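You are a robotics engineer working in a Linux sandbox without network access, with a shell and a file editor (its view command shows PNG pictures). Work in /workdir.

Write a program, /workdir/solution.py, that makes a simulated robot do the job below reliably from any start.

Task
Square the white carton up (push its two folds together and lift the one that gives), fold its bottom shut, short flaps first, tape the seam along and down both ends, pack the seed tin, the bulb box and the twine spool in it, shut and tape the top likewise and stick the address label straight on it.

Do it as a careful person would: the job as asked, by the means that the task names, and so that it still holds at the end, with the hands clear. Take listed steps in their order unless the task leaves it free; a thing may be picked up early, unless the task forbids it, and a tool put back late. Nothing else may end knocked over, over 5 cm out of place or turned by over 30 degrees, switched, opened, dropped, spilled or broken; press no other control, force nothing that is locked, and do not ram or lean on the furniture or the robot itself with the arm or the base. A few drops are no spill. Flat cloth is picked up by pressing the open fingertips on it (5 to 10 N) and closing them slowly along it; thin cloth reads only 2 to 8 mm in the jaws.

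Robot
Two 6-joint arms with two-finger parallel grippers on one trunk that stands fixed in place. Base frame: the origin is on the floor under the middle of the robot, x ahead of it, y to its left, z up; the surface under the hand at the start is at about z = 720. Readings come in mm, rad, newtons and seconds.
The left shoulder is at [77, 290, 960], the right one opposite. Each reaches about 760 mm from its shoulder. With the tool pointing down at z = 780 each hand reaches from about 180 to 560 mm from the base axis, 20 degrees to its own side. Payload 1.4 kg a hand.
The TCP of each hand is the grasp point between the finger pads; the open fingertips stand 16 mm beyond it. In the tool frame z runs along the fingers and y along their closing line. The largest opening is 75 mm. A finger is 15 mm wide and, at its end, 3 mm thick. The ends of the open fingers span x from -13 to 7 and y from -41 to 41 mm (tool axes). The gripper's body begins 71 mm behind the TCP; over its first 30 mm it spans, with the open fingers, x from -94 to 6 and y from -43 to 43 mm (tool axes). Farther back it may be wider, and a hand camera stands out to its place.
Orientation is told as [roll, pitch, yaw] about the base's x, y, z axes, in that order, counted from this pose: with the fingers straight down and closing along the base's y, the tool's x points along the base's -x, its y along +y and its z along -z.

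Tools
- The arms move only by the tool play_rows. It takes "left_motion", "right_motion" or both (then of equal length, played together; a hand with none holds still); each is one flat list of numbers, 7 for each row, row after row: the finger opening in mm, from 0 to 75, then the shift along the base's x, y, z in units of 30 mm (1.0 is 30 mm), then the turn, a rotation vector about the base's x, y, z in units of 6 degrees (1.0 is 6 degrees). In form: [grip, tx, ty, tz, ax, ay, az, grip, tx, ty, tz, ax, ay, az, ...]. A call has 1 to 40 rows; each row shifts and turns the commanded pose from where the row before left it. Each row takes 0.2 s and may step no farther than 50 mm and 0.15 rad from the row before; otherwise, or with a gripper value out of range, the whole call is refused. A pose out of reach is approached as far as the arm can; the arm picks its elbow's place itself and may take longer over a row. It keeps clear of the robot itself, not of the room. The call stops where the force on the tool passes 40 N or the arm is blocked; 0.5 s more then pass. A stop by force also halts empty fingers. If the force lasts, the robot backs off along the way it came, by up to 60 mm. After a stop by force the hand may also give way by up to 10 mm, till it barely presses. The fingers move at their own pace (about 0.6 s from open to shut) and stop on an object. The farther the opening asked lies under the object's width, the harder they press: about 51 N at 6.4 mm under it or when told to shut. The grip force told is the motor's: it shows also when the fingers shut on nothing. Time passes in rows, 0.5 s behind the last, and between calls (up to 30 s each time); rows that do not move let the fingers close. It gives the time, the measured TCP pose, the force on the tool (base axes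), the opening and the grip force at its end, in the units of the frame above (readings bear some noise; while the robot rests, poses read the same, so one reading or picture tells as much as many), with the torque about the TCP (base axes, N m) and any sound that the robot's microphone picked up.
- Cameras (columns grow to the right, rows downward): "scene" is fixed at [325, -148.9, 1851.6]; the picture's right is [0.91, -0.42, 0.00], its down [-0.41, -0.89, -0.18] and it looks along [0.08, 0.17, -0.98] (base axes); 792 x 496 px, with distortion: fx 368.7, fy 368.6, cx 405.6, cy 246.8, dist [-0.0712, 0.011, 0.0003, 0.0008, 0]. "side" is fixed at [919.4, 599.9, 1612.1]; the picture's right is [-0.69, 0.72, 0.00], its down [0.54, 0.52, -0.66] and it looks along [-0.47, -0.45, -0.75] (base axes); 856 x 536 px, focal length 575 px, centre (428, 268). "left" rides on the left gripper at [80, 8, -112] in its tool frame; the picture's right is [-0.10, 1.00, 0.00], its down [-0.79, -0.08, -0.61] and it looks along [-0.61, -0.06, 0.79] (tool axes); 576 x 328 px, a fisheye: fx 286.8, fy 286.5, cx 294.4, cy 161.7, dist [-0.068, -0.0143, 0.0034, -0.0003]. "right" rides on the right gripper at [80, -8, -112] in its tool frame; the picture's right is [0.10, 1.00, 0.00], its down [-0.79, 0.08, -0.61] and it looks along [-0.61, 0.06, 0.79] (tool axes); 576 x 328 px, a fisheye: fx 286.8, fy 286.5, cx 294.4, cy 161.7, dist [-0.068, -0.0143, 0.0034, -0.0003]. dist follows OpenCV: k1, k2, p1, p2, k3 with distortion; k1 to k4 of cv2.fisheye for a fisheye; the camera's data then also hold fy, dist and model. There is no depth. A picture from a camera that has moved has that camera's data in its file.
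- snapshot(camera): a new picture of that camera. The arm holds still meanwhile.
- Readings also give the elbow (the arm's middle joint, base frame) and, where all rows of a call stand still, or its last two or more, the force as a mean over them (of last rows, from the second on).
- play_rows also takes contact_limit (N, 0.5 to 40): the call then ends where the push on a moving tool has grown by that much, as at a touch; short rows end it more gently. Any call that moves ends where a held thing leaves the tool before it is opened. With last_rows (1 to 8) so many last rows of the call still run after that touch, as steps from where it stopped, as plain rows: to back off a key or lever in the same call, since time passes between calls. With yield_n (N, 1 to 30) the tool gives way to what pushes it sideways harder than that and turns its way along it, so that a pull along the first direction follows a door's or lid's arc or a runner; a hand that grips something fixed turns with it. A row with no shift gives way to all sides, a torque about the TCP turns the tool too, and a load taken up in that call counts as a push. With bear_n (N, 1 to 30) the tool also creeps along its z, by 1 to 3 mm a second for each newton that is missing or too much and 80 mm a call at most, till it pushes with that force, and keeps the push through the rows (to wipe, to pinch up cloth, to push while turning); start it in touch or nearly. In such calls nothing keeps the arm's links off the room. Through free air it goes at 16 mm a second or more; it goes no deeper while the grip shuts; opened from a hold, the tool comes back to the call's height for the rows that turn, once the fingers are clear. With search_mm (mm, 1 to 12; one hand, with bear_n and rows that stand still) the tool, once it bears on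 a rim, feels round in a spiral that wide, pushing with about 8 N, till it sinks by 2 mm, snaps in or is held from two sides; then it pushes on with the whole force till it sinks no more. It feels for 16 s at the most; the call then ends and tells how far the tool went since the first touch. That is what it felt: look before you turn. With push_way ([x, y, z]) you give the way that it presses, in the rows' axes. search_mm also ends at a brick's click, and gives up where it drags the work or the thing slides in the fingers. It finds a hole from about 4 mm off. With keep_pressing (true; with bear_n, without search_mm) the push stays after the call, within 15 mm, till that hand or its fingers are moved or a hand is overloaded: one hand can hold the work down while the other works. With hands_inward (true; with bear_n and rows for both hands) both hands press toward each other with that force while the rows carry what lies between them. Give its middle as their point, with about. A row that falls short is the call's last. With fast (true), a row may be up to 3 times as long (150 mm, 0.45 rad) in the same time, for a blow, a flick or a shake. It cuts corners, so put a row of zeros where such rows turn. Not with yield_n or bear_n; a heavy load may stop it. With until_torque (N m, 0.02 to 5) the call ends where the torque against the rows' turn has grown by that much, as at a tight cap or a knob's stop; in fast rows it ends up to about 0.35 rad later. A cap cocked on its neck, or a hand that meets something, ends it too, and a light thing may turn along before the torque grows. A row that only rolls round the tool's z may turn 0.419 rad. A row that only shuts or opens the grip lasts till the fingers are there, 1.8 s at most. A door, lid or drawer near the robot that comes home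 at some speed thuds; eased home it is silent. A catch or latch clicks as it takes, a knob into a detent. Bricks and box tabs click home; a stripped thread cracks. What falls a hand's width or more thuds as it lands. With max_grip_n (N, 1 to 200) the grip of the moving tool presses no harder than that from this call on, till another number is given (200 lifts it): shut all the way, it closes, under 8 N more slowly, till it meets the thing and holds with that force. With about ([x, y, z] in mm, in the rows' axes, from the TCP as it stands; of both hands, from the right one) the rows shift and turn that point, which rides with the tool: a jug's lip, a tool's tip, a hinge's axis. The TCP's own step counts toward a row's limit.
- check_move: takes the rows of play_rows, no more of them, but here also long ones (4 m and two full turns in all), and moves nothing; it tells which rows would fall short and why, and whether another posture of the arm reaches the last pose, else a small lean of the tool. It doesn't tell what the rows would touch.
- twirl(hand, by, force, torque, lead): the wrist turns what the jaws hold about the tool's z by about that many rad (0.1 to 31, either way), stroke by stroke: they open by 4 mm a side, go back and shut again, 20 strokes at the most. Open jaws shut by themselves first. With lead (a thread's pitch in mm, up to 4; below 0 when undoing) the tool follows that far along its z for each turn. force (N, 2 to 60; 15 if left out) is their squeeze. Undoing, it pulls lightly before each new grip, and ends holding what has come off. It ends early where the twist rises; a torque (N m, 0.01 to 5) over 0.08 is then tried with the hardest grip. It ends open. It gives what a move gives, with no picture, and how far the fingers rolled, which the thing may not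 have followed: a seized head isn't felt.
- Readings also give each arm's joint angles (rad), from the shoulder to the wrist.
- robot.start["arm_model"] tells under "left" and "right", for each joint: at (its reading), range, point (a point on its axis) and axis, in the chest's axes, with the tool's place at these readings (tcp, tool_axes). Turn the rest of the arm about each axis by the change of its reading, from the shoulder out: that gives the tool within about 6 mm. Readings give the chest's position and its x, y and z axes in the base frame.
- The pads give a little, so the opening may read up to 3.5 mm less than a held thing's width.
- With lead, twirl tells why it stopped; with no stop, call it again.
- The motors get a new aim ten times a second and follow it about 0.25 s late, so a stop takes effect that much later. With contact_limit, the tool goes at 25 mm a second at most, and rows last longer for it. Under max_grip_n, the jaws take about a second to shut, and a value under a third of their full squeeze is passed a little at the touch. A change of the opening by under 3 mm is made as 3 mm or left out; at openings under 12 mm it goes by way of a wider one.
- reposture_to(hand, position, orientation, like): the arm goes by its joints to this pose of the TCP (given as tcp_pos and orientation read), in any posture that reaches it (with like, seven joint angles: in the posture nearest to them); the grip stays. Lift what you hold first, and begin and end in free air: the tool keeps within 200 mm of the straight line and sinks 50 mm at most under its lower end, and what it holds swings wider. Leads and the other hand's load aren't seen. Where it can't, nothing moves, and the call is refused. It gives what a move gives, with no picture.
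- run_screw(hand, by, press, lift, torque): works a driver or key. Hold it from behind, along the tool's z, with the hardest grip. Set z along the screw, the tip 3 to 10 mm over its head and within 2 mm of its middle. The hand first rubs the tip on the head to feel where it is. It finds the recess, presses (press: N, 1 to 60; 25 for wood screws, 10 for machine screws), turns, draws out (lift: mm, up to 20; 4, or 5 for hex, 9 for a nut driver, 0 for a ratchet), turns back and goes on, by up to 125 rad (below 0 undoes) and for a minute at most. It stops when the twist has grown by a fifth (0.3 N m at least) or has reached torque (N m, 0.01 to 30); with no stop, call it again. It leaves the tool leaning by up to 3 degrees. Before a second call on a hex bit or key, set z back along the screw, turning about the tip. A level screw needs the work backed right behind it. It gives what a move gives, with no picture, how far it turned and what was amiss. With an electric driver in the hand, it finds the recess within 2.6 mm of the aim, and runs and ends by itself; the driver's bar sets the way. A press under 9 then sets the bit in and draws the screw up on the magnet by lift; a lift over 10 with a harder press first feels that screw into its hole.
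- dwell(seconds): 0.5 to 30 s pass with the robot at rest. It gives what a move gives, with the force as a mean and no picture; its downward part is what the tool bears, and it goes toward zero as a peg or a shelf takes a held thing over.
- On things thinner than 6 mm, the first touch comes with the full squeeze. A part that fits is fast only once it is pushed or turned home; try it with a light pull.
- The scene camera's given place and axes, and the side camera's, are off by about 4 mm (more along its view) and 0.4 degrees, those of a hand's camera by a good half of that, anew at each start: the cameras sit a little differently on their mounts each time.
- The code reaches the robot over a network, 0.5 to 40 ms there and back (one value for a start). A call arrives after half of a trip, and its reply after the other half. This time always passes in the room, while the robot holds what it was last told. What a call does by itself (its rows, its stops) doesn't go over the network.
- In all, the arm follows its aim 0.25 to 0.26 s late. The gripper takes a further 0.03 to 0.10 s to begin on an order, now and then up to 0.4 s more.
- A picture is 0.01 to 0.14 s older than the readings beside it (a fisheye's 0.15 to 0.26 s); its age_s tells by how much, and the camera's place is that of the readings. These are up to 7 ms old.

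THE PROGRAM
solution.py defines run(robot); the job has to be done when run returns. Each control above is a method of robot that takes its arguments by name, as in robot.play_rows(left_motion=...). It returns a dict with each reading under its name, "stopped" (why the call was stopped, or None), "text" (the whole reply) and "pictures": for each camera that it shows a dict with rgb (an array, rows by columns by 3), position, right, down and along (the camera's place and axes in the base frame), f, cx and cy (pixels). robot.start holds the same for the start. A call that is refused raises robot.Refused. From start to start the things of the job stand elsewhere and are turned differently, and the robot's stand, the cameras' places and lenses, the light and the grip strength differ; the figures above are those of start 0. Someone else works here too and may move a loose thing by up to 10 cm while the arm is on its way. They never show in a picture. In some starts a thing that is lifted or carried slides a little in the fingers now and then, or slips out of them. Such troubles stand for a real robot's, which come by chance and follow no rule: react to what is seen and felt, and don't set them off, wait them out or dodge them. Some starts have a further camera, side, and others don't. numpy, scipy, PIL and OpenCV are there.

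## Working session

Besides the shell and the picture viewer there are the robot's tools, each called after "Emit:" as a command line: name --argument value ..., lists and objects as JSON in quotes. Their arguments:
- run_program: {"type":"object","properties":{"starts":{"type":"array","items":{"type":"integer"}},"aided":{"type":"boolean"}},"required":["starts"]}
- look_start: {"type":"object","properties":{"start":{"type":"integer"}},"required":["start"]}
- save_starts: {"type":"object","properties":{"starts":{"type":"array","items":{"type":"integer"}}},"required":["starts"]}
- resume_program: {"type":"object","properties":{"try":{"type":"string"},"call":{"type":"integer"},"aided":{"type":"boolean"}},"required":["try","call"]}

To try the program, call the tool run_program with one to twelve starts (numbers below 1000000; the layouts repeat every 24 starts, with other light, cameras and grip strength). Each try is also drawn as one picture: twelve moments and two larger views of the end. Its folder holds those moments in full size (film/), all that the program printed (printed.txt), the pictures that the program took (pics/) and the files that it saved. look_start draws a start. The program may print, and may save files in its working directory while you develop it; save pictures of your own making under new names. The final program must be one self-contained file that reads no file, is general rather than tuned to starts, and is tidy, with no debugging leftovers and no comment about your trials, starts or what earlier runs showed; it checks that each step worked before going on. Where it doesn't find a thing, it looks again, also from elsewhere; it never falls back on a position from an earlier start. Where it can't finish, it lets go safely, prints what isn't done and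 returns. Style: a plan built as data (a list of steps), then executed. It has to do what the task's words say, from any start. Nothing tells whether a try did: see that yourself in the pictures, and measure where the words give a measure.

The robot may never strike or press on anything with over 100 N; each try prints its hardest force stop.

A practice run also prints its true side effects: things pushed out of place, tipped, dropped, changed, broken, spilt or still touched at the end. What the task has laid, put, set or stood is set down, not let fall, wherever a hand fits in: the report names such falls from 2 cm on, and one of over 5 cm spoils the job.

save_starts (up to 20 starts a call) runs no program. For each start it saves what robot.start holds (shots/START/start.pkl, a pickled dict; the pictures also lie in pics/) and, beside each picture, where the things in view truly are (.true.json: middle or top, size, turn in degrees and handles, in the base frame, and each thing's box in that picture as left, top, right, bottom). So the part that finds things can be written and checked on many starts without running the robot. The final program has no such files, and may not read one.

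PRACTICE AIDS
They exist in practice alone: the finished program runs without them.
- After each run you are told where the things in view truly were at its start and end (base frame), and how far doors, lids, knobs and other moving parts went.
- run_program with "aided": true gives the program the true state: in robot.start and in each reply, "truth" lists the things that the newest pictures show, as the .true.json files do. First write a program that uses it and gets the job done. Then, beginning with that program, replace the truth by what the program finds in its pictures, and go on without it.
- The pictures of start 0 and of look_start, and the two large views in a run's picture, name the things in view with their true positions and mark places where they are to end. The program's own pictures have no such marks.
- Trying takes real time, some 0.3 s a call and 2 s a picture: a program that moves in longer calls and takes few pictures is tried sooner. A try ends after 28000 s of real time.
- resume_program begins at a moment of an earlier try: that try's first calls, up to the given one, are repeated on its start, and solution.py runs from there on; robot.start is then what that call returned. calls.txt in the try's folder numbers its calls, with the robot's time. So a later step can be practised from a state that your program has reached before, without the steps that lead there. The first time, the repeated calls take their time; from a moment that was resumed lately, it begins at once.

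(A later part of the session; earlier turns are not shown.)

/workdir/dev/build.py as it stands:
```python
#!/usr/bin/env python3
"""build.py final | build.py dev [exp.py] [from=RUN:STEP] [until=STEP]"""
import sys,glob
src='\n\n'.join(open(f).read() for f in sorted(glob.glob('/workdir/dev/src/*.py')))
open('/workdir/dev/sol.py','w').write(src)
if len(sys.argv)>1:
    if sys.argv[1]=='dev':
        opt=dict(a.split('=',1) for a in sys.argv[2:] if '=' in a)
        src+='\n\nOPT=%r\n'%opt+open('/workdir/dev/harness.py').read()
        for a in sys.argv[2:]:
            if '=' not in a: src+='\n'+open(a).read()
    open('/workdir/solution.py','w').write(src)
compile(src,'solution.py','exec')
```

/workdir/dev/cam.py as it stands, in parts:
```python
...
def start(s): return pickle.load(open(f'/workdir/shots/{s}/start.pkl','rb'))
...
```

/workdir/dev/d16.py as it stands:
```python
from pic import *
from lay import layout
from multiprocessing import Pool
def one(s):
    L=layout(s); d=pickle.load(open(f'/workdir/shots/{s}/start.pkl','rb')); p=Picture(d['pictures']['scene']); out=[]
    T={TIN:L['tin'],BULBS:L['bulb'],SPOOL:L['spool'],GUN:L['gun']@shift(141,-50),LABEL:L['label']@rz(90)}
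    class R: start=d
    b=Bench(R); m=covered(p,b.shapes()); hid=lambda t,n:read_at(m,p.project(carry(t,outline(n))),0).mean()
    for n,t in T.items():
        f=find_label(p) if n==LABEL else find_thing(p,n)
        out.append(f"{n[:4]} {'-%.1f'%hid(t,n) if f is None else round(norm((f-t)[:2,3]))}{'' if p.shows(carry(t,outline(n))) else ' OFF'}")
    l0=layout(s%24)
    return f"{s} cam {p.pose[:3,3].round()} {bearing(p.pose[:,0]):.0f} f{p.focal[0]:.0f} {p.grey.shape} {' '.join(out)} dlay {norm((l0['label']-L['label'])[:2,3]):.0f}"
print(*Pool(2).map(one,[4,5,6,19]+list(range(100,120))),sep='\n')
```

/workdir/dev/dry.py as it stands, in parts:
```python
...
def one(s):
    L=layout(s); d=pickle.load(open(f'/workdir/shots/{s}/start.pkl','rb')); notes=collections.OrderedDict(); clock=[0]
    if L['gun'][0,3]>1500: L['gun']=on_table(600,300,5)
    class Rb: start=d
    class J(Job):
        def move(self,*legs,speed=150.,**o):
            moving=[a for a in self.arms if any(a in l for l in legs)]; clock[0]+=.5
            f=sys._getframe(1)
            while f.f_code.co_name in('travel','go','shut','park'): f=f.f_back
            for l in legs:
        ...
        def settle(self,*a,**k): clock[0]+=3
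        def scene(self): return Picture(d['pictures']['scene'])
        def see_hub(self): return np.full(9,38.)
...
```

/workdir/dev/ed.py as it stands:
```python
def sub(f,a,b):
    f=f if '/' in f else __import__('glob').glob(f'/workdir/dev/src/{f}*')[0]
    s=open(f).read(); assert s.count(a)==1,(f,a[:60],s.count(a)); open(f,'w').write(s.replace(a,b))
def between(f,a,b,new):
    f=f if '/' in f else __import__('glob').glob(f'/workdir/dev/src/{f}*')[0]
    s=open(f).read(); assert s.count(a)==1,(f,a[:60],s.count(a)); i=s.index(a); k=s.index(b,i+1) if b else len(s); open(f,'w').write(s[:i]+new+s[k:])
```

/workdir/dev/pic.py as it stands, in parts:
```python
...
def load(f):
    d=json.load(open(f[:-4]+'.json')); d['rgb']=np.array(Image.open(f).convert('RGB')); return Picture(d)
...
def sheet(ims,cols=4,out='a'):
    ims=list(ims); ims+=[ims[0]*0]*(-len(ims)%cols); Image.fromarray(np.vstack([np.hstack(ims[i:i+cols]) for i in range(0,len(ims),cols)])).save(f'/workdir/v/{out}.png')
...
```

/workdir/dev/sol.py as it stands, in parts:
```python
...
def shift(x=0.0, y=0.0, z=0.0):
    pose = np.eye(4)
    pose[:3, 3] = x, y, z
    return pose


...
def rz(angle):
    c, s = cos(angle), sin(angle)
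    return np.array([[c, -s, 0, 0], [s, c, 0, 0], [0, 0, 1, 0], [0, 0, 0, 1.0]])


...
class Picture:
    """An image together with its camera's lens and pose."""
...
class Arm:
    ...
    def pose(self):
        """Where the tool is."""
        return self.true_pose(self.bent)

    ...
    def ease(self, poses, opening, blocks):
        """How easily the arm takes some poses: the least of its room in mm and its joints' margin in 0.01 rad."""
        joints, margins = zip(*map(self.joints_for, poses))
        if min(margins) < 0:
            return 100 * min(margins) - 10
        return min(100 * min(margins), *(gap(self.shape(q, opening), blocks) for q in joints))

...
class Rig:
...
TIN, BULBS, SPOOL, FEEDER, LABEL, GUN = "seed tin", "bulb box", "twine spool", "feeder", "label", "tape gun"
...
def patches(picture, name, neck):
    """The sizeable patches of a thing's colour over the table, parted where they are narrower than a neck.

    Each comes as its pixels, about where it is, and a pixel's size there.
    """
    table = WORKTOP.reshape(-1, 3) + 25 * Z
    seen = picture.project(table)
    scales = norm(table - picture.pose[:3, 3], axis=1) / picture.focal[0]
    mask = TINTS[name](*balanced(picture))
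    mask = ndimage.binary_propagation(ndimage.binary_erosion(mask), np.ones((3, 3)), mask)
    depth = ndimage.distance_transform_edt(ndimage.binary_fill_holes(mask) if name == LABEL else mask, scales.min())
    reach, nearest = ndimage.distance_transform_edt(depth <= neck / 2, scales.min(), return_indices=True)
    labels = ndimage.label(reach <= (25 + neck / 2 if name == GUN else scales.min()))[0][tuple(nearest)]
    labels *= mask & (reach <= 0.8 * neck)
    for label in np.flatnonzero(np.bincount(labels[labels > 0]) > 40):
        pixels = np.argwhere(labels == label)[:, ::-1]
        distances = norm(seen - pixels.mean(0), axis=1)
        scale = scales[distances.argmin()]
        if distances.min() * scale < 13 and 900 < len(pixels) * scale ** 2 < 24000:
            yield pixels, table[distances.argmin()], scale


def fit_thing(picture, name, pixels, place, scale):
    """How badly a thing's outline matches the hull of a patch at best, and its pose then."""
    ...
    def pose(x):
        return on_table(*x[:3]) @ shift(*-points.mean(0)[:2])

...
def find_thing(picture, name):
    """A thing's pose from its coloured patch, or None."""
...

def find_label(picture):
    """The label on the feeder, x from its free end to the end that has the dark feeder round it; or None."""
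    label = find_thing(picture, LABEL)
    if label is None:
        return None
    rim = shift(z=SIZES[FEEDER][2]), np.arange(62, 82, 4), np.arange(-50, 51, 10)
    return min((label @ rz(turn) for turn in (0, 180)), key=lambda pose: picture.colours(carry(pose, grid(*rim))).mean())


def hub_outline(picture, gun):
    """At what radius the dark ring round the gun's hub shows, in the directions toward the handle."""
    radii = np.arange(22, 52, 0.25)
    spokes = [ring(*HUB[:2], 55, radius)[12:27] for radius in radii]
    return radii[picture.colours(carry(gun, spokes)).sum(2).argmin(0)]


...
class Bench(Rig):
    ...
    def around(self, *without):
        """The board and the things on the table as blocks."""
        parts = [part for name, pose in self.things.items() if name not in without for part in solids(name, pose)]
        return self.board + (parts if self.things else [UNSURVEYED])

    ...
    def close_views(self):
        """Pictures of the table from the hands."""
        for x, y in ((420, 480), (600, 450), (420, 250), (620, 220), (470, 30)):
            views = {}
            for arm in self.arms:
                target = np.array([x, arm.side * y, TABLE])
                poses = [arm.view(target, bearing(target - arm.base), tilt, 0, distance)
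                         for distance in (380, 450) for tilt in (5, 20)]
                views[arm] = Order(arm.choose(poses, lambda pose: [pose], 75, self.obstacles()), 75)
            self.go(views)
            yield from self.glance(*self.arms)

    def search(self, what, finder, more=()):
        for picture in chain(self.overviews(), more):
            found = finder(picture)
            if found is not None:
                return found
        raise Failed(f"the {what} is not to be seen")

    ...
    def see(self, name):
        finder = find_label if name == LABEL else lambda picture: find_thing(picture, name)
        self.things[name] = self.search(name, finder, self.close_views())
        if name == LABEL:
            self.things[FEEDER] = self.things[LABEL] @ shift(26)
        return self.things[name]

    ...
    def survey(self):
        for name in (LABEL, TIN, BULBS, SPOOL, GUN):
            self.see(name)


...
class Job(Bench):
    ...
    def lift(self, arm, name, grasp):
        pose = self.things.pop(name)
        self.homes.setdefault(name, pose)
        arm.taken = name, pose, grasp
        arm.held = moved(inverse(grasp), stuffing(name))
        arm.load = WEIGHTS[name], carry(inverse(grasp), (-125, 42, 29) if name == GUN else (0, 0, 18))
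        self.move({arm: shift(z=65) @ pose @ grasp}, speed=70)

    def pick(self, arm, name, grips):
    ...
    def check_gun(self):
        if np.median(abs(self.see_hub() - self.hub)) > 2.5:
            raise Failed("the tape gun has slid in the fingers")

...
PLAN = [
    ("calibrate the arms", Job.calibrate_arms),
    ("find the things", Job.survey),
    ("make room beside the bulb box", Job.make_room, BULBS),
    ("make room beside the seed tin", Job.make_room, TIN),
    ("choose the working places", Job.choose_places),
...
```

Emit:
run_program --starts '[39,43,100,101]' --aided true

```text
start 39: the program ran to its end; ended at 206 s after 136 calls; force stops 0; side effects: none; picture: runs/096_start39/film.png
truly, at the start (base frame, mm): seed tin middle [386.0, -279.0, 734.0], turned -1.0 degrees; white carton inside top [460.0, 63.0, 798.0], turned -108.0 degrees; bulb box middle [480.0, -520.0, 740.0], turned -143.0 degrees; twine spool middle [379.0, 464.0, 740.0], turned -179.0 degrees; address label middle [575.0, -276.0, 795.0], turned -105.0 degrees; red tape gun middle [513.0, 306.0, 749.0], turned 8.0 degrees; white carton left bottom flap middle [431.0, 104.0, 728.0], turned to 0.0 degrees (shut 90.0, open 0.0)
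truly, at the end (base frame, mm): seed tin middle [386.0, -279.0, 734.0], turned -1.0 degrees; white carton inside top [460.0, 63.0, 798.0], turned -108.0 degrees; bulb box middle [480.0, -520.0, 740.0], turned -143.0 degrees; twine spool middle [379.0, 464.0, 740.0], turned -179.0 degrees; address label middle [575.0, -276.0, 795.0], turned -105.0 degrees; red tape gun middle [517.0, 489.0, 749.0], turned -44.0 degrees
truly, parts that move: white carton left bottom flap turns from 90 (shut) to 0 (open) degrees: 0 at the start, 0 to 0 on the way, 0 at the end; white carton left wall turns from 90 (shut) to 0 (open) degrees: 2 at the start, 2 to 2 on the way, 2 at the end; white carton front bottom flap turns from 90 (shut) to 0 (open) degrees: 0 at the start, 0 to 0 on the way, 0 at the end; white carton left top flap turns from 90 (shut) to 0 (open) degrees: 0 at the start, 0 to 0 on the way, 0 at the end; white carton front top flap turns from 90 (shut) to 0 (open) degrees: 0 at the start, 0 to 0 on the way, 0 at the end; white carton back bottom flap turns from 90 (shut) to 0 (open) degrees: 0 at the start, 0 to 0 on the way, 0 at the end; white carton back wall turns from 90 (shut) to 0 (open) degrees: 178 at the start, 178 to 178 on the way, 178 at the end; white carton right bottom flap turns from 90 (shut) to 0 (open) degrees: -0 at the start, -0 to -0 on the way, -0 at the end

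start 43: the program ran to its end; ended at 241 s after 155 calls; force stops 0; side effects: none; picture: runs/096_start43/film.png
truly, at the start (base frame, mm): white carton middle [504.0, 105.0, 722.0], turned -86.0 degrees; seed tin middle [418.0, -224.0, 734.0], turned -169.0 degrees; white carton inside top [460.0, 102.0, 798.0], turned -86.0 degrees; bulb box middle [420.0, -497.0, 740.0], turned 85.0 degrees; twine spool middle [372.0, 350.0, 740.0], turned 73.0 degrees; address label middle [603.0, -346.0, 795.0], turned -91.0 degrees; white carton left bottom flap middle [417.0, 129.0, 728.0], turned to 0.0 degrees (shut 90.0, open 0.0); white carton front bottom flap middle [416.0, 99.0, 722.0], turned to 0.0 degrees (shut 90.0, open 0.0); white carton back bottom flap middle [427.0, -51.0, 731.0], turned to 0.0 degrees (shut 90.0, open 0.0); white carton right bottom flap middle [433.0, -80.0, 724.0], turned to -0.0 degrees (shut 90.0, open 0.0); white carton left wall middle [502.0, 135.0, 728.0], turned to 2.0 degrees (shut 90.0, open 0.0); white carton back wall middle [515.0, -44.0, 731.0], turned to 178.0 degrees (shut 90.0, open 0.0); white carton right wall middle [517.0, -74.0, 724.0], turned to 2.0 degrees (shut 90.0, open 0.0); white carton left top flap middle [587.0, 141.0, 728.0], turned to 0.0 degrees (shut 90.0, open 0.0); white carton front top flap middle [593.0, 112.0, 722.0], turned to 0.0 degrees (shut 90.0, open 0.0); label feeder middle [629.0, -346.0, 757.0], turned -91.0 degrees
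truly, at the end (base frame, mm): white carton middle [504.0, 105.0, 722.0], turned -86.0 degrees; seed tin middle [415.0, -323.0, 734.0], turned 90.0 degrees; white carton inside top [460.0, 102.0, 798.0], turned -86.0 degrees; bulb box middle [420.0, -497.0, 740.0], turned 85.0 degrees; twine spool middle [372.0, 350.0, 740.0], turned 73.0 degrees; address label middle [603.0, -346.0, 795.0], turned -91.0 degrees; red tape gun middle [514.0, 475.0, 749.0], turned -44.0 degrees
truly, parts that move: white carton left bottom flap turns from 90 (shut) to 0 (open) degrees: 0 at the start, 0 to 0 on the way, 0 at the end; white carton front bottom flap turns from 90 (shut) to 0 (open) degrees: 0 at the start, 0 to 0 on the way, 0 at the end; white carton back bottom flap turns from 90 (shut) to 0 (open) degrees: 0 at the start, 0 to 0 on the way, 0 at the end; white carton right bottom flap turns from 90 (shut) to 0 (open) degrees: -0 at the start, -0 to -0 on the way, -0 at the end; white carton left wall turns from 90 (shut) to 0 (open) degrees: 2 at the start, 2 to 2 on the way, 2 at the end; white carton back wall turns from 90 (shut) to 0 (open) degrees: 178 at the start, 178 to 178 on the way, 178 at the end; white carton right wall turns from 90 (shut) to 0 (open) degrees: 2 at the start, 2 to 2 on the way, 2 at the end; white carton left top flap turns from 90 (shut) to 0 (open) degrees: 0 at the start, 0 to 0 on the way, 0 at the end

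start 100: the program ran to its end; ended at 270 s after 177 calls; force stops 0; side effects: none; picture: runs/096_start100/film.png
truly, at the start (base frame, mm): white carton middle [464.0, 109.0, 722.0], turned -79.0 degrees; seed tin middle [451.0, -280.0, 734.0], turned 61.0 degrees; white carton inside top [420.0, 101.0, 798.0], turned -79.0 degrees; bulb box middle [578.0, -450.0, 740.0], turned 148.0 degrees; twine spool middle [512.0, 491.0, 740.0], turned 147.0 degrees; address label middle [551.0, -254.0, 795.0], turned -90.0 degrees; white carton left bottom flap middle [375.0, 123.0, 728.0], turned to 0.0 degrees (shut 90.0, open 0.0); white carton front bottom flap middle [377.0, 93.0, 722.0], turned to 0.0 degrees (shut 90.0, open 0.0); white carton left wall middle [459.0, 139.0, 728.0], turned to 2.0 degrees (shut 90.0, open 0.0); white carton left top flap middle [542.0, 154.0, 728.0], turned to 0.0 degrees (shut 90.0, open 0.0); white carton front top flap middle [551.0, 125.0, 722.0], turned to 0.0 degrees (shut 90.0, open 0.0); white carton back bottom flap middle [404.0, -55.0, 731.0], turned to 0.0 degrees (shut 90.0, open 0.0); white carton back wall middle [492.0, -38.0, 731.0], turned to 178.0 degrees (shut 90.0, open 0.0); red tape gun middle [549.0, 337.0, 749.0], turned 4.0 degrees; white carton right bottom flap middle [414.0, -84.0, 724.0], turned to -0.0 degrees (shut 90.0, open 0.0); white carton right wall middle [497.0, -68.0, 724.0], turned to 2.0 degrees (shut 90.0, open 0.0)
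truly, at the end (base frame, mm): white carton middle [464.0, 109.0, 722.0], turned -79.0 degrees; seed tin middle [420.0, -405.0, 734.0], turned 1.0 degrees; white carton inside top [420.0, 101.0, 798.0], turned -79.0 degrees; bulb box middle [578.0, -450.0, 740.0], turned 148.0 degrees; twine spool middle [383.0, 377.0, 740.0], turned -178.0 degrees; address label middle [553.0, -254.0, 804.0], turned -90.0 degrees; red tape gun middle [435.0, 499.0, 749.0], turned -30.0 degrees
truly, parts that move: white carton left bottom flap turns from 90 (shut) to 0 (open) degrees: 0 at the start, 0 to 0 on the way, 0 at the end; white carton front bottom flap turns from 90 (shut) to 0 (open) degrees: 0 at the start, 0 to 0 on the way, 0 at the end; white carton left wall turns from 90 (shut) to 0 (open) degrees: 2 at the start, 2 to 2 on the way, 2 at the end; white carton left top flap turns from 90 (shut) to 0 (open) degrees: 0 at the start, 0 to 0 on the way, 0 at the end; white carton front top flap turns from 90 (shut) to 0 (open) degrees: 0 at the start, 0 to 0 on the way, 0 at the end; white carton back bottom flap turns from 90 (shut) to 0 (open) degrees: 0 at the start, 0 to 0 on the way, 0 at the end; white carton back wall turns from 90 (shut) to 0 (open) degrees: 178 at the start, 178 to 178 on the way, 178 at the end; white carton right bottom flap turns from 90 (shut) to 0 (open) degrees: -0 at the start, -0 to -0 on the way, -0 at the end

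start 101: the program ran to its end; ended at 217 s after 145 calls; force stops 0; side effects: none; picture: runs/096_start101/film.png
truly, at the start (base frame, mm): white carton middle [486.0, 2.0, 722.0], turned -82.0 degrees; seed tin middle [451.0, -375.0, 734.0], turned 19.0 degrees; white carton inside top [442.0, -5.0, 798.0], turned -82.0 degrees; bulb box middle [495.0, -510.0, 740.0], turned -162.0 degrees; twine spool middle [426.0, 403.0, 740.0], turned -136.0 degrees; address label middle [629.0, -378.0, 795.0], turned -114.0 degrees; white carton left bottom flap middle [398.0, 20.0, 728.0], turned to 0.0 degrees (shut 90.0, open 0.0); white carton front bottom flap middle [398.0, -11.0, 722.0], turned to 0.0 degrees (shut 90.0, open 0.0); white carton back bottom flap middle [420.0, -159.0, 731.0], turned to 0.0 degrees (shut 90.0, open 0.0); white carton left wall middle [482.0, 32.0, 728.0], turned to 2.0 degrees (shut 90.0, open 0.0); white carton back wall middle [508.0, -147.0, 731.0], turned to 178.0 degrees (shut 90.0, open 0.0); label feeder middle [653.0, -388.0, 757.0], turned -114.0 degrees; white carton left top flap middle [566.0, 44.0, 728.0], turned to 0.0 degrees (shut 90.0, open 0.0); white carton front top flap middle [574.0, 14.0, 722.0], turned to 0.0 degrees (shut 90.0, open 0.0); white carton back top flap middle [596.0, -134.0, 731.0], turned to 0.0 degrees (shut 90.0, open 0.0); red tape gun middle [633.0, 241.0, 749.0], turned 11.0 degrees
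truly, at the end (base frame, mm): white carton middle [486.0, 2.0, 722.0], turned -82.0 degrees; seed tin middle [451.0, -375.0, 734.0], turned 19.0 degrees; white carton inside top [442.0, -5.0, 798.0], turned -82.0 degrees; bulb box middle [495.0, -510.0, 740.0], turned -162.0 degrees; twine spool middle [426.0, 403.0, 740.0], turned -136.0 degrees; address label middle [629.0, -378.0, 795.0], turned -114.0 degrees; red tape gun middle [543.0, 469.0, 749.0], turned -45.0 degrees
truly, parts that move: white carton left bottom flap turns from 90 (shut) to 0 (open) degrees: 0 at the start, 0 to 0 on the way, 0 at the end; white carton front bottom flap turns from 90 (shut) to 0 (open) degrees: 0 at the start, 0 to 0 on the way, 0 at the end; white carton back bottom flap turns from 90 (shut) to 0 (open) degrees: 0 at the start, 0 to 0 on the way, 0 at the end; white carton left wall turns from 90 (shut) to 0 (open) degrees: 2 at the start, 2 to 2 on the way, 2 at the end; white carton back wall turns from 90 (shut) to 0 (open) degrees: 178 at the start, 178 to 178 on the way, 178 at the end; white carton left top flap turns from 90 (shut) to 0 (open) degrees: 0 at the start, 0 to 0 on the way, 0 at the end; white carton front top flap turns from 90 (shut) to 0 (open) degrees: 0 at the start, 0 to 0 on the way, 0 at the end; white carton back top flap turns from 90 (shut) to 0 (open) degrees: 0 at the start, 0 to 0 on the way, 0 at the end
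```

```bash
cd /workdir/dev; for s in 39 43 100 101; do echo == $s; ./lg 096_start$s 0 | grep -v "errors\|==" | cut -c1-170; done; ./tr 096_start100 78 112 | cut -c1-120
```

```text
== 39
[60] see [578 -267] -15 | address label [575 -276 795] y-105.0
[61] see [389 -269] -1 | seed tin [386 -279 734] y-1.0
[62] see [482 -511] 37 | bulb box [480 -520 740] y-143.0
[63] see [387 479] 60 | twine spool [379 464 740] y-179.0
[64] see [523 320] 8 | 
[68] close 0 twine spool [-2 -3 37] tape gun [-8 -7 -1]
[68] close 1 label [-6 -2 180] seed tin [-4 -1 -3] bulb box [-5 -1 0]
[72] close 2
[72] close 3 label [-5 -2 0] bulb box [-3 -1 2]
[76] close 4 label [-10 7 -2] seed tin [-5 5 178] bulb box [-15 18 9] twine spool [1 -3 -60]
[76] close 5 label [0 0 180] seed tin [0 0 -2] bulb box [0 -1 0] twine spool [1 -8 -54] tape gun [0 -4 1]
[80] close 6 label [-7 14 -1]
[80] close 7 label [-3 0 -1]
[81] TEXT ['right hand out of reach, approached as far as the arm can: row 13 (row 13: the arm would meet the other arm; short by 22.0 mm and 0.07 rad)']
[82] REFUSED reposture_to it found no way there; nothing moved
[83] REFUSED reposture_to it found no way there; nothing moved
[86] close 8 seed tin [2 2 -1]
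[86] close 9 label [0 2 179] twine spool [1 7 72]
[91] see [482 -511] 37 | bulb box [481 -510 740] y-143.0
[93] see [389 -269] -1 | seed tin [390 -268 734] y-1.0
[97] see [523 320] 8 | 
[111] see [525 499] -44 | red tape gun [525 496 749] y-44.0
[120] hub [37 37.2 36.5 36.5 35.8 35 34.5 22] 
[123] hub [37 37.2 36.8 36.5 36 34.8 34.5 22] 0.0
[126] hub [37 37 36.8 36.2 35.5 35.2 34.8 22] 0.25
[129] hub [37 37 36.8 36.5 35.8 34.8 34.5 22] 0.0
== 43
[60] see [609 -346] -2 | address label [603 -346 795] y-91.0
[61] see [424 -223] -169 | seed tin [418 -224 734] y-169.0
[62] see [425 -495] 83 | bulb box [420 -497 740] y85.0
[63] see [383 353] 45 | twine spool [372 350 740] y73.0
[64] see [591 311] 2 | 
[68] close 0 twine spool [-2 0 77] tape gun [-12 -19 -3]
[68] close 1 seed tin [-5 -1 -1] bulb box [-3 -1 2]
[72] close 2
[72] close 3 label [-4 -1 -180]
[76] close 4 label [-2 6 -1] seed tin [0 3 177] bulb box [-2 7 1] twine spool [1 1 73]
[76] close 5 seed tin [-1 -1 180] bulb box [1 -3 2] twine spool [-7 -12 -39] tape gun [-8 -5 2]
[80] close 6 label [-3 10 3] seed tin [1 5 -177]
[80] close 7
[81] TEXT ['right hand out of reach, approached as far as the arm can: row 14 (row 14: the arm would meet the other arm; short by 15.0 mm and 0.052 rad)']
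[83] REFUSED reposture_to it found no way there; nothing moved
[86] close 8 bulb box [1 -9 5] tape gun [6 5 1]
[86] close 9 label [0 4 0] twine spool [-2 8 79]
[91] see [425 -494] 84 | bulb box [427 -495 740] y85.0
[93] see [425 -223] 11 | seed tin [426 -222 734] y-169.0
[112] see [421 -321] 88 | seed tin [423 -321 734] y90.0
[116] see [591 312] 2 | 
[130] see [527 478] -44 | red tape gun [524 477 749] y-45.0
[139] hub [36.5 37.2 37.2 38 37.8 36.8 36 22] 
[142] hub [36.8 37.5 37.5 37.5 37.5 36.2 35.8 22] 0.25
[145] hub [36.8 37.5 37.8 37.8 37.5 36.2 35.8 22] 0.25
[148] hub [36.8 37.5 37.8 37.8 37.5 37 35.8 22] 0.25
== 100
[60] see [562 -250] 0 | address label [551 -254 795] y-90.0
[61] see [461 -274] 60 | seed tin [451 -280 734] y61.0
[62] see [588 -446] -33 | bulb box [578 -450 740] y148.0
[63] see [529 500] 55 | twine spool [512 491 740] y147.0
[64] see [567 346] 4 | 
[68] close 0 twine spool [-1 -4 -55]
[68] close 1 label [-9 -2 180] seed tin [-5 -3 2] bulb box [-8 -1 2]
[72] close 2 twine spool [0 -2 4]
[72] close 3 label [-8 -4 179] bulb box [-7 -1 -180]
[76] close 4 label [0 0 179] seed tin [0 0 3] bulb box [-2 0 178] twine spool [1 -3 64]
[76] close 5 label [0 1 180] seed tin [0 -1 -1] bulb box [-4 -1 177] twine spool [-11 -17 3] tape gun [-7 -5 2]
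[80] close 6 label [1 4 -1] seed tin [3 -1 1] bulb box [2 -8 8] twine spool [0 -3 63]
[80] close 7 label [-4 0 1] bulb box [-2 -1 2] twine spool [-11 -33 0]
[81] TEXT ['right hand out of reach, approached as far as the arm can: row 13 (row 13: the arm would meet the other arm; short by 13.0 mm and 0.035 rad)']
[82] REFUSED reposture_to it found no way there; nothing moved
[83] REFUSED reposture_to it found no way there; nothing moved
[86] close 8
[86] close 9 label [1 4 -1] bulb box [0 7 0]
[87] TEXT ['left hand out of reach, approached as far as the arm can: row 1 (row 1: the arm would meet the other arm; short by 9.0 mm and 0.052 rad)']
[88] REFUSED reposture_to it found no way there; nothing moved
[89] REFUSED reposture_to it found no way there; nothing moved
[94] see [587 -446] -33 | bulb box [585 -446 740] y148.0
[96] see [462 -275] 61 | seed tin [460 -275 734] y61.0
[111] see [430 -400] 2 | seed tin [428 -399 734] y1.0
[135] see [398 385] 66 | twine spool [400 383 740] y-178.0
[137] see [566 346] 4 | 
[151] see [449 513] -29 | red tape gun [450 509 749] y-29.0
[160] hub [36.2 35.8 35 35 35 34.8 34.8 22] 
[163] hub [36.2 35.8 35 35 34.5 34.5 34.5 22] 0.0
[167] hub [36.2 35.8 35.2 35 34.5 34.5 34.5 22] 0.25
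[170] hub [36.2 35.8 35.2 34.8 34.5 34.5 34.2 22] 0.25
== 101
[60] see [638 -371] -23 | address label [629 -378 795] y-114.0
[61] see [460 -369] 19 | seed tin [451 -375 734] y19.0
[62] see [505 -504] -161 | bulb box [495 -510 740] y-162.0
[63] see [430 415] 5 | twine spool [426 403 740] y-136.0
[64] see [641 255] 12 | 
[68] close 0 twine spool [-2 -1 59] tape gun [-7 3 0]
[68] close 1 seed tin [-3 5 2] bulb box [-4 5 180] twine spool [251 -1155 16]
[72] close 2 tape gun [-5 3 0]
[72] close 3 label [-5 4 -179] bulb box [-2 4 180]
[76] close 4 label [-4 9 179] seed tin [0 8 -1] bulb box [-2 13 -8] twine spool [0 -2 8] tape gun [-1 1 0]
[76] close 5 seed tin [-13 6 -4] bulb box [-1 2 180] twine spool [-2 -7 132]
[80] close 6 label [-7 19 180] seed tin [-1 15 8] bulb box [-5 21 -158] tape gun [-5 -18 -3]
[80] close 7 label [-2 2 179] tape gun [-4 -7 1]
[81] TEXT ['right hand out of reach, approached as far as the arm can: row 13 (row 13: the arm would meet the other arm; short by 23.0 mm and 0.07 rad)']
[83] REFUSED reposture_to it found no way there; nothing moved
[86] close 8 tape gun [-3 2 1]
[86] close 9 label [0 6 179]
[91] see [505 -504] 19 | bulb box [507 -502 740] y-162.0
[93] see [460 -369] 18 | seed tin [462 -367 734] y19.0
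[97] see [641 255] 12 | 
[115] see [544 481] -44 | red tape gun [543 478 749] y-45.0
[129] hub [38.5 38.5 38.2 37.8 37.2 36.5 35.5 22] 
[132] hub [38.2 38.5 38.2 37.8 37 36.2 35.2 22] 0.0
[135] hub [38.2 38.5 38.2 37.8 37.2 36.5 35.2 22] 0.0
[138] hub [38.2 38.5 38.2 37.8 37 36.2 35.2 22] 0.0
83 close_views 9 l [378 82 928] lag[5 -4 0] a1 w75 r [399 -104 925] lag[-17 26 3] a4 w74
 ['left hand out of reach, approached as far as the arm can: row 1 (row 1: the arm would meet the other arm; short by 9.
90 survey 8 l [236 531 996] lag[-1 2 -8] a3 w75 r [225 -549 1000] lag[-2 13 0] a3 w75
97 pick 7 r [416 -355 788] lag[2 2 1] a1 w75
100 close_on 3 r [449 -298 753] lag[0 2 0] a0 w75
102 close_on 5 r [459 -280 731] lag[1 2 0] a0 w75
103 close_on 8 r [463 -280 732] lag[-3 2 -1] a1 w56
104 lift 6 r [464 -281 797] lag[-4 3 -1] a1 w56
105 set_down 2 r [421 -398 795] lag[-1 -2 1] a1 w56
106 set_down 3 r [422 -399 746] lag[-2 -1 -1] a1 w56
107 set_down 5 r [424 -401 733] lag[-4 1 -4] a1 w56
108 set_down 9 r [426 -401 800] lag[-6 1 -4] a2 w75
109 shift_thing 10 r [227 -539 1004] lag[-5 3 -5] a2 w75
```

```bash
cd /workdir/dev; python3 - <<'E'
from ed import *
sub('55','''        self.move({arm: shift(z=65) @ pose @ grasp}, speed=70)
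''','''        ways = [[shift(*aside, up) @ pose @ grasp for up in (25, 65)]
                for aside in ((0, 0), (-22, 0), (0, 22 * arm.side))]
        way = max(ways, key=lambda way: min(12, arm.ease(way, arm.width, self.around())))
        self.move(*({arm: hand} for hand in way), speed=70)
''')
sub('55','self.hub)) > 2.5','self.hub)) > 1.3')
sub('35','[12:27]','[12:25]')
sub('50',', (620, 220), (470, 30))',', (620, 220))')
between('35','def find_label(picture):','def hub_outline','')
sub('35','''if distances.min() * scale < 13 and 900''','''if distances.min() * scale < 13 and scale < 1.6 * scales.min() and 900''')
between('50','''        finder = find_label if''','''        return self.things[name]''','''        pose = self.things[name] = self.search(name, lambda picture: find_thing(picture, name), self.close_views())
        if name == LABEL:   # its free end is toward the robot
            self.things[LABEL] = pose @ rz(0 if pose[:2, 0] @ pose[:2, 3] > 0 else 180)
            self.things[FEEDER] = self.things[LABEL] @ shift(26)
''')
sub('/workdir/dev/d16.py','find_label(p) if n==LABEL else ','')
E
python3 build.py; OMP_NUM_THREADS=1 python3 dry.py steps=2:6 | cut -c1-400; OMP_NUM_THREADS=1 python3 - <<'E'
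from pic import *
ims=[]
for s in (6,105):
    d=pickle.load(open(f'/workdir/shots/{s}/start.pkl','rb')); p=Picture(d['pictures']['scene']); ims.append(p.rgb)
    print([[(round(e,1),q[:2,3].round()) for e,q in (fit_thing(p,GUN,*x) for x in patches(p,GUN,neck))] for neck in (0,14)])
sheet(ims,2)
E
```

```text
start 1 22s cpu 1s goal y [40, 20, 28, -25] |
start 0 45s cpu 2s goal y [40, 20, 0, -25] | 3.shifted:0 seed tin [400.0, -320.0];
start 3 22s cpu 1s goal y [40, 20, 0, -25] |
start 2 46s cpu 2s goal y [40, 20, 0, -25] | 2.shifted:0 bulb box [480.0, -460.0];
start 5 23s cpu 1s goal y [40, 20, 0, -25] |
start 4 65s cpu 3s goal y [90, 79, 98, -25] | 3.shifted:0 seed tin [440.0, -420.0]; 4.shifted:0 twine spool [400.0, 400.0];
start 7 44s cpu 2s goal y [40, 20, 14, -25] | 3.shifted:0 seed tin [440.0, -520.0];
start 6 70s cpu 5s goal y [100, 93, 112, -25] | 3.shifted:0 seed tin [420.0, -520.0]; 4.shifted:0 twine spool [400.0, 420.0];
start 9 23s cpu 3s goal y [50, 20, 0, -25] |
start 8 70s cpu 5s goal y [60, 20, 70, -25] | 3.shifted:0 seed tin [400.0, -420.0]; 4.shifted:0 twine spool [420.0, 440.0];
start 10 23s cpu 4s goal y [110, 122, 125, 2] |
start 11 45s cpu 4s goal y [80, 20, 0, -25] | 3.shifted:0 seed tin [400.0, -320.0];
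start 12 22s cpu 2s goal y [40, 20, 42, -25] |
start 13 22s cpu 2s goal y [40, 20, 0, -25] |
start 14 68s cpu 3s goal y [80, 20, 98, -25] | 3.shifted:0 seed tin [400.0, -380.0]; 4.shifted:0 twine spool [400.0, 420.0];
start 15 22s cpu 1s goal y [60, 20, 70, -25] |
start 16 22s cpu 1s goal y [40, 20, 42, -25] |
start 17 45s cpu 2s goal y [40, 20, 0, -25] | 3.shifted:0 seed tin [460.0, -540.0];
start 18 22s cpu 1s goal y [70, 35, 70, -25] |
start 19 45s cpu 2s goal y [40, 20, 0, -25] | 3.shifted:0 seed tin [400.0, -320.0];
start 20 48s cpu 2s goal y [70, 20, 0, -25] | 3.shifted:0 seed tin [420.0, -320.0];
start 22 23s cpu 1s goal y [40, 20, 0, -25] |
start 21 47s cpu 2s goal y [90, 20, 112, -25] | 3.shifted:0 seed tin [400.0, -320.0];
start 23 67s cpu 3s goal y [60, 20, 70, -25] | 3.shifted:0 seed tin [400.0, -500.0]; 4.shifted:0 twine spool [400.0, 460.0];
[[(np.float64(25.2), array([455., 469.]))], [(np.float64(25.1), array([454., 468.]))]]
[[(np.float64(7.1), array([758., 271.]))], [(np.float64(7.6), array([762., 274.]))]]
```

View /workdir/v/a.png

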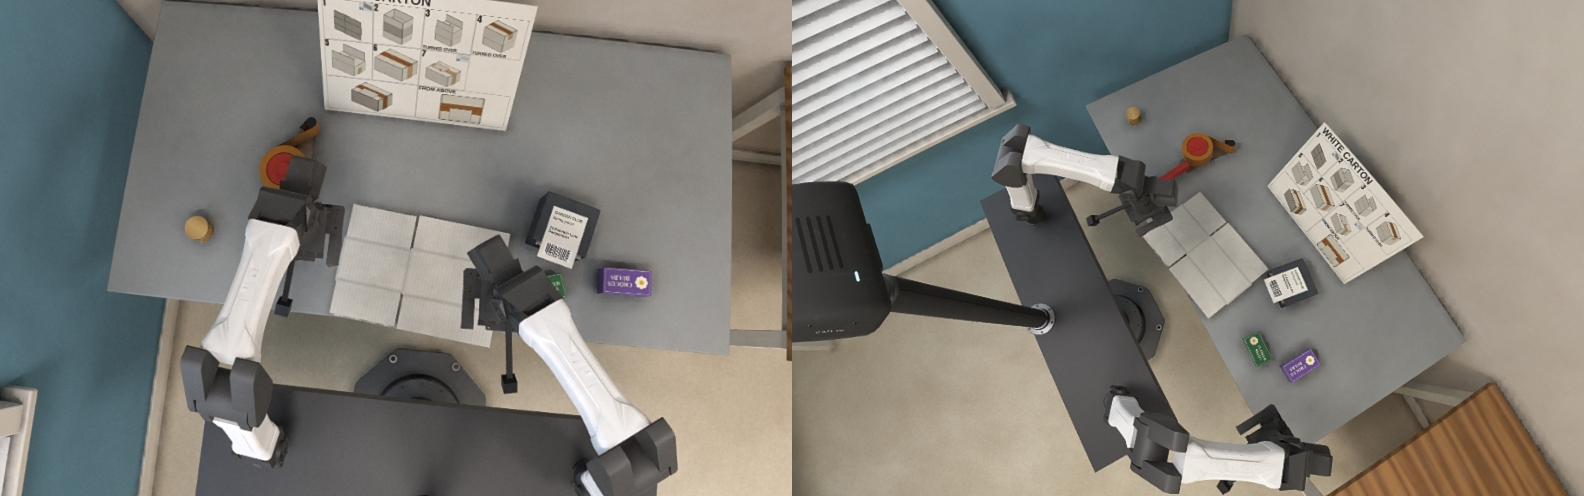

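```bash
cd /workdir/dev
python3 build.py dev retry=4
```

```text
(no output)
```

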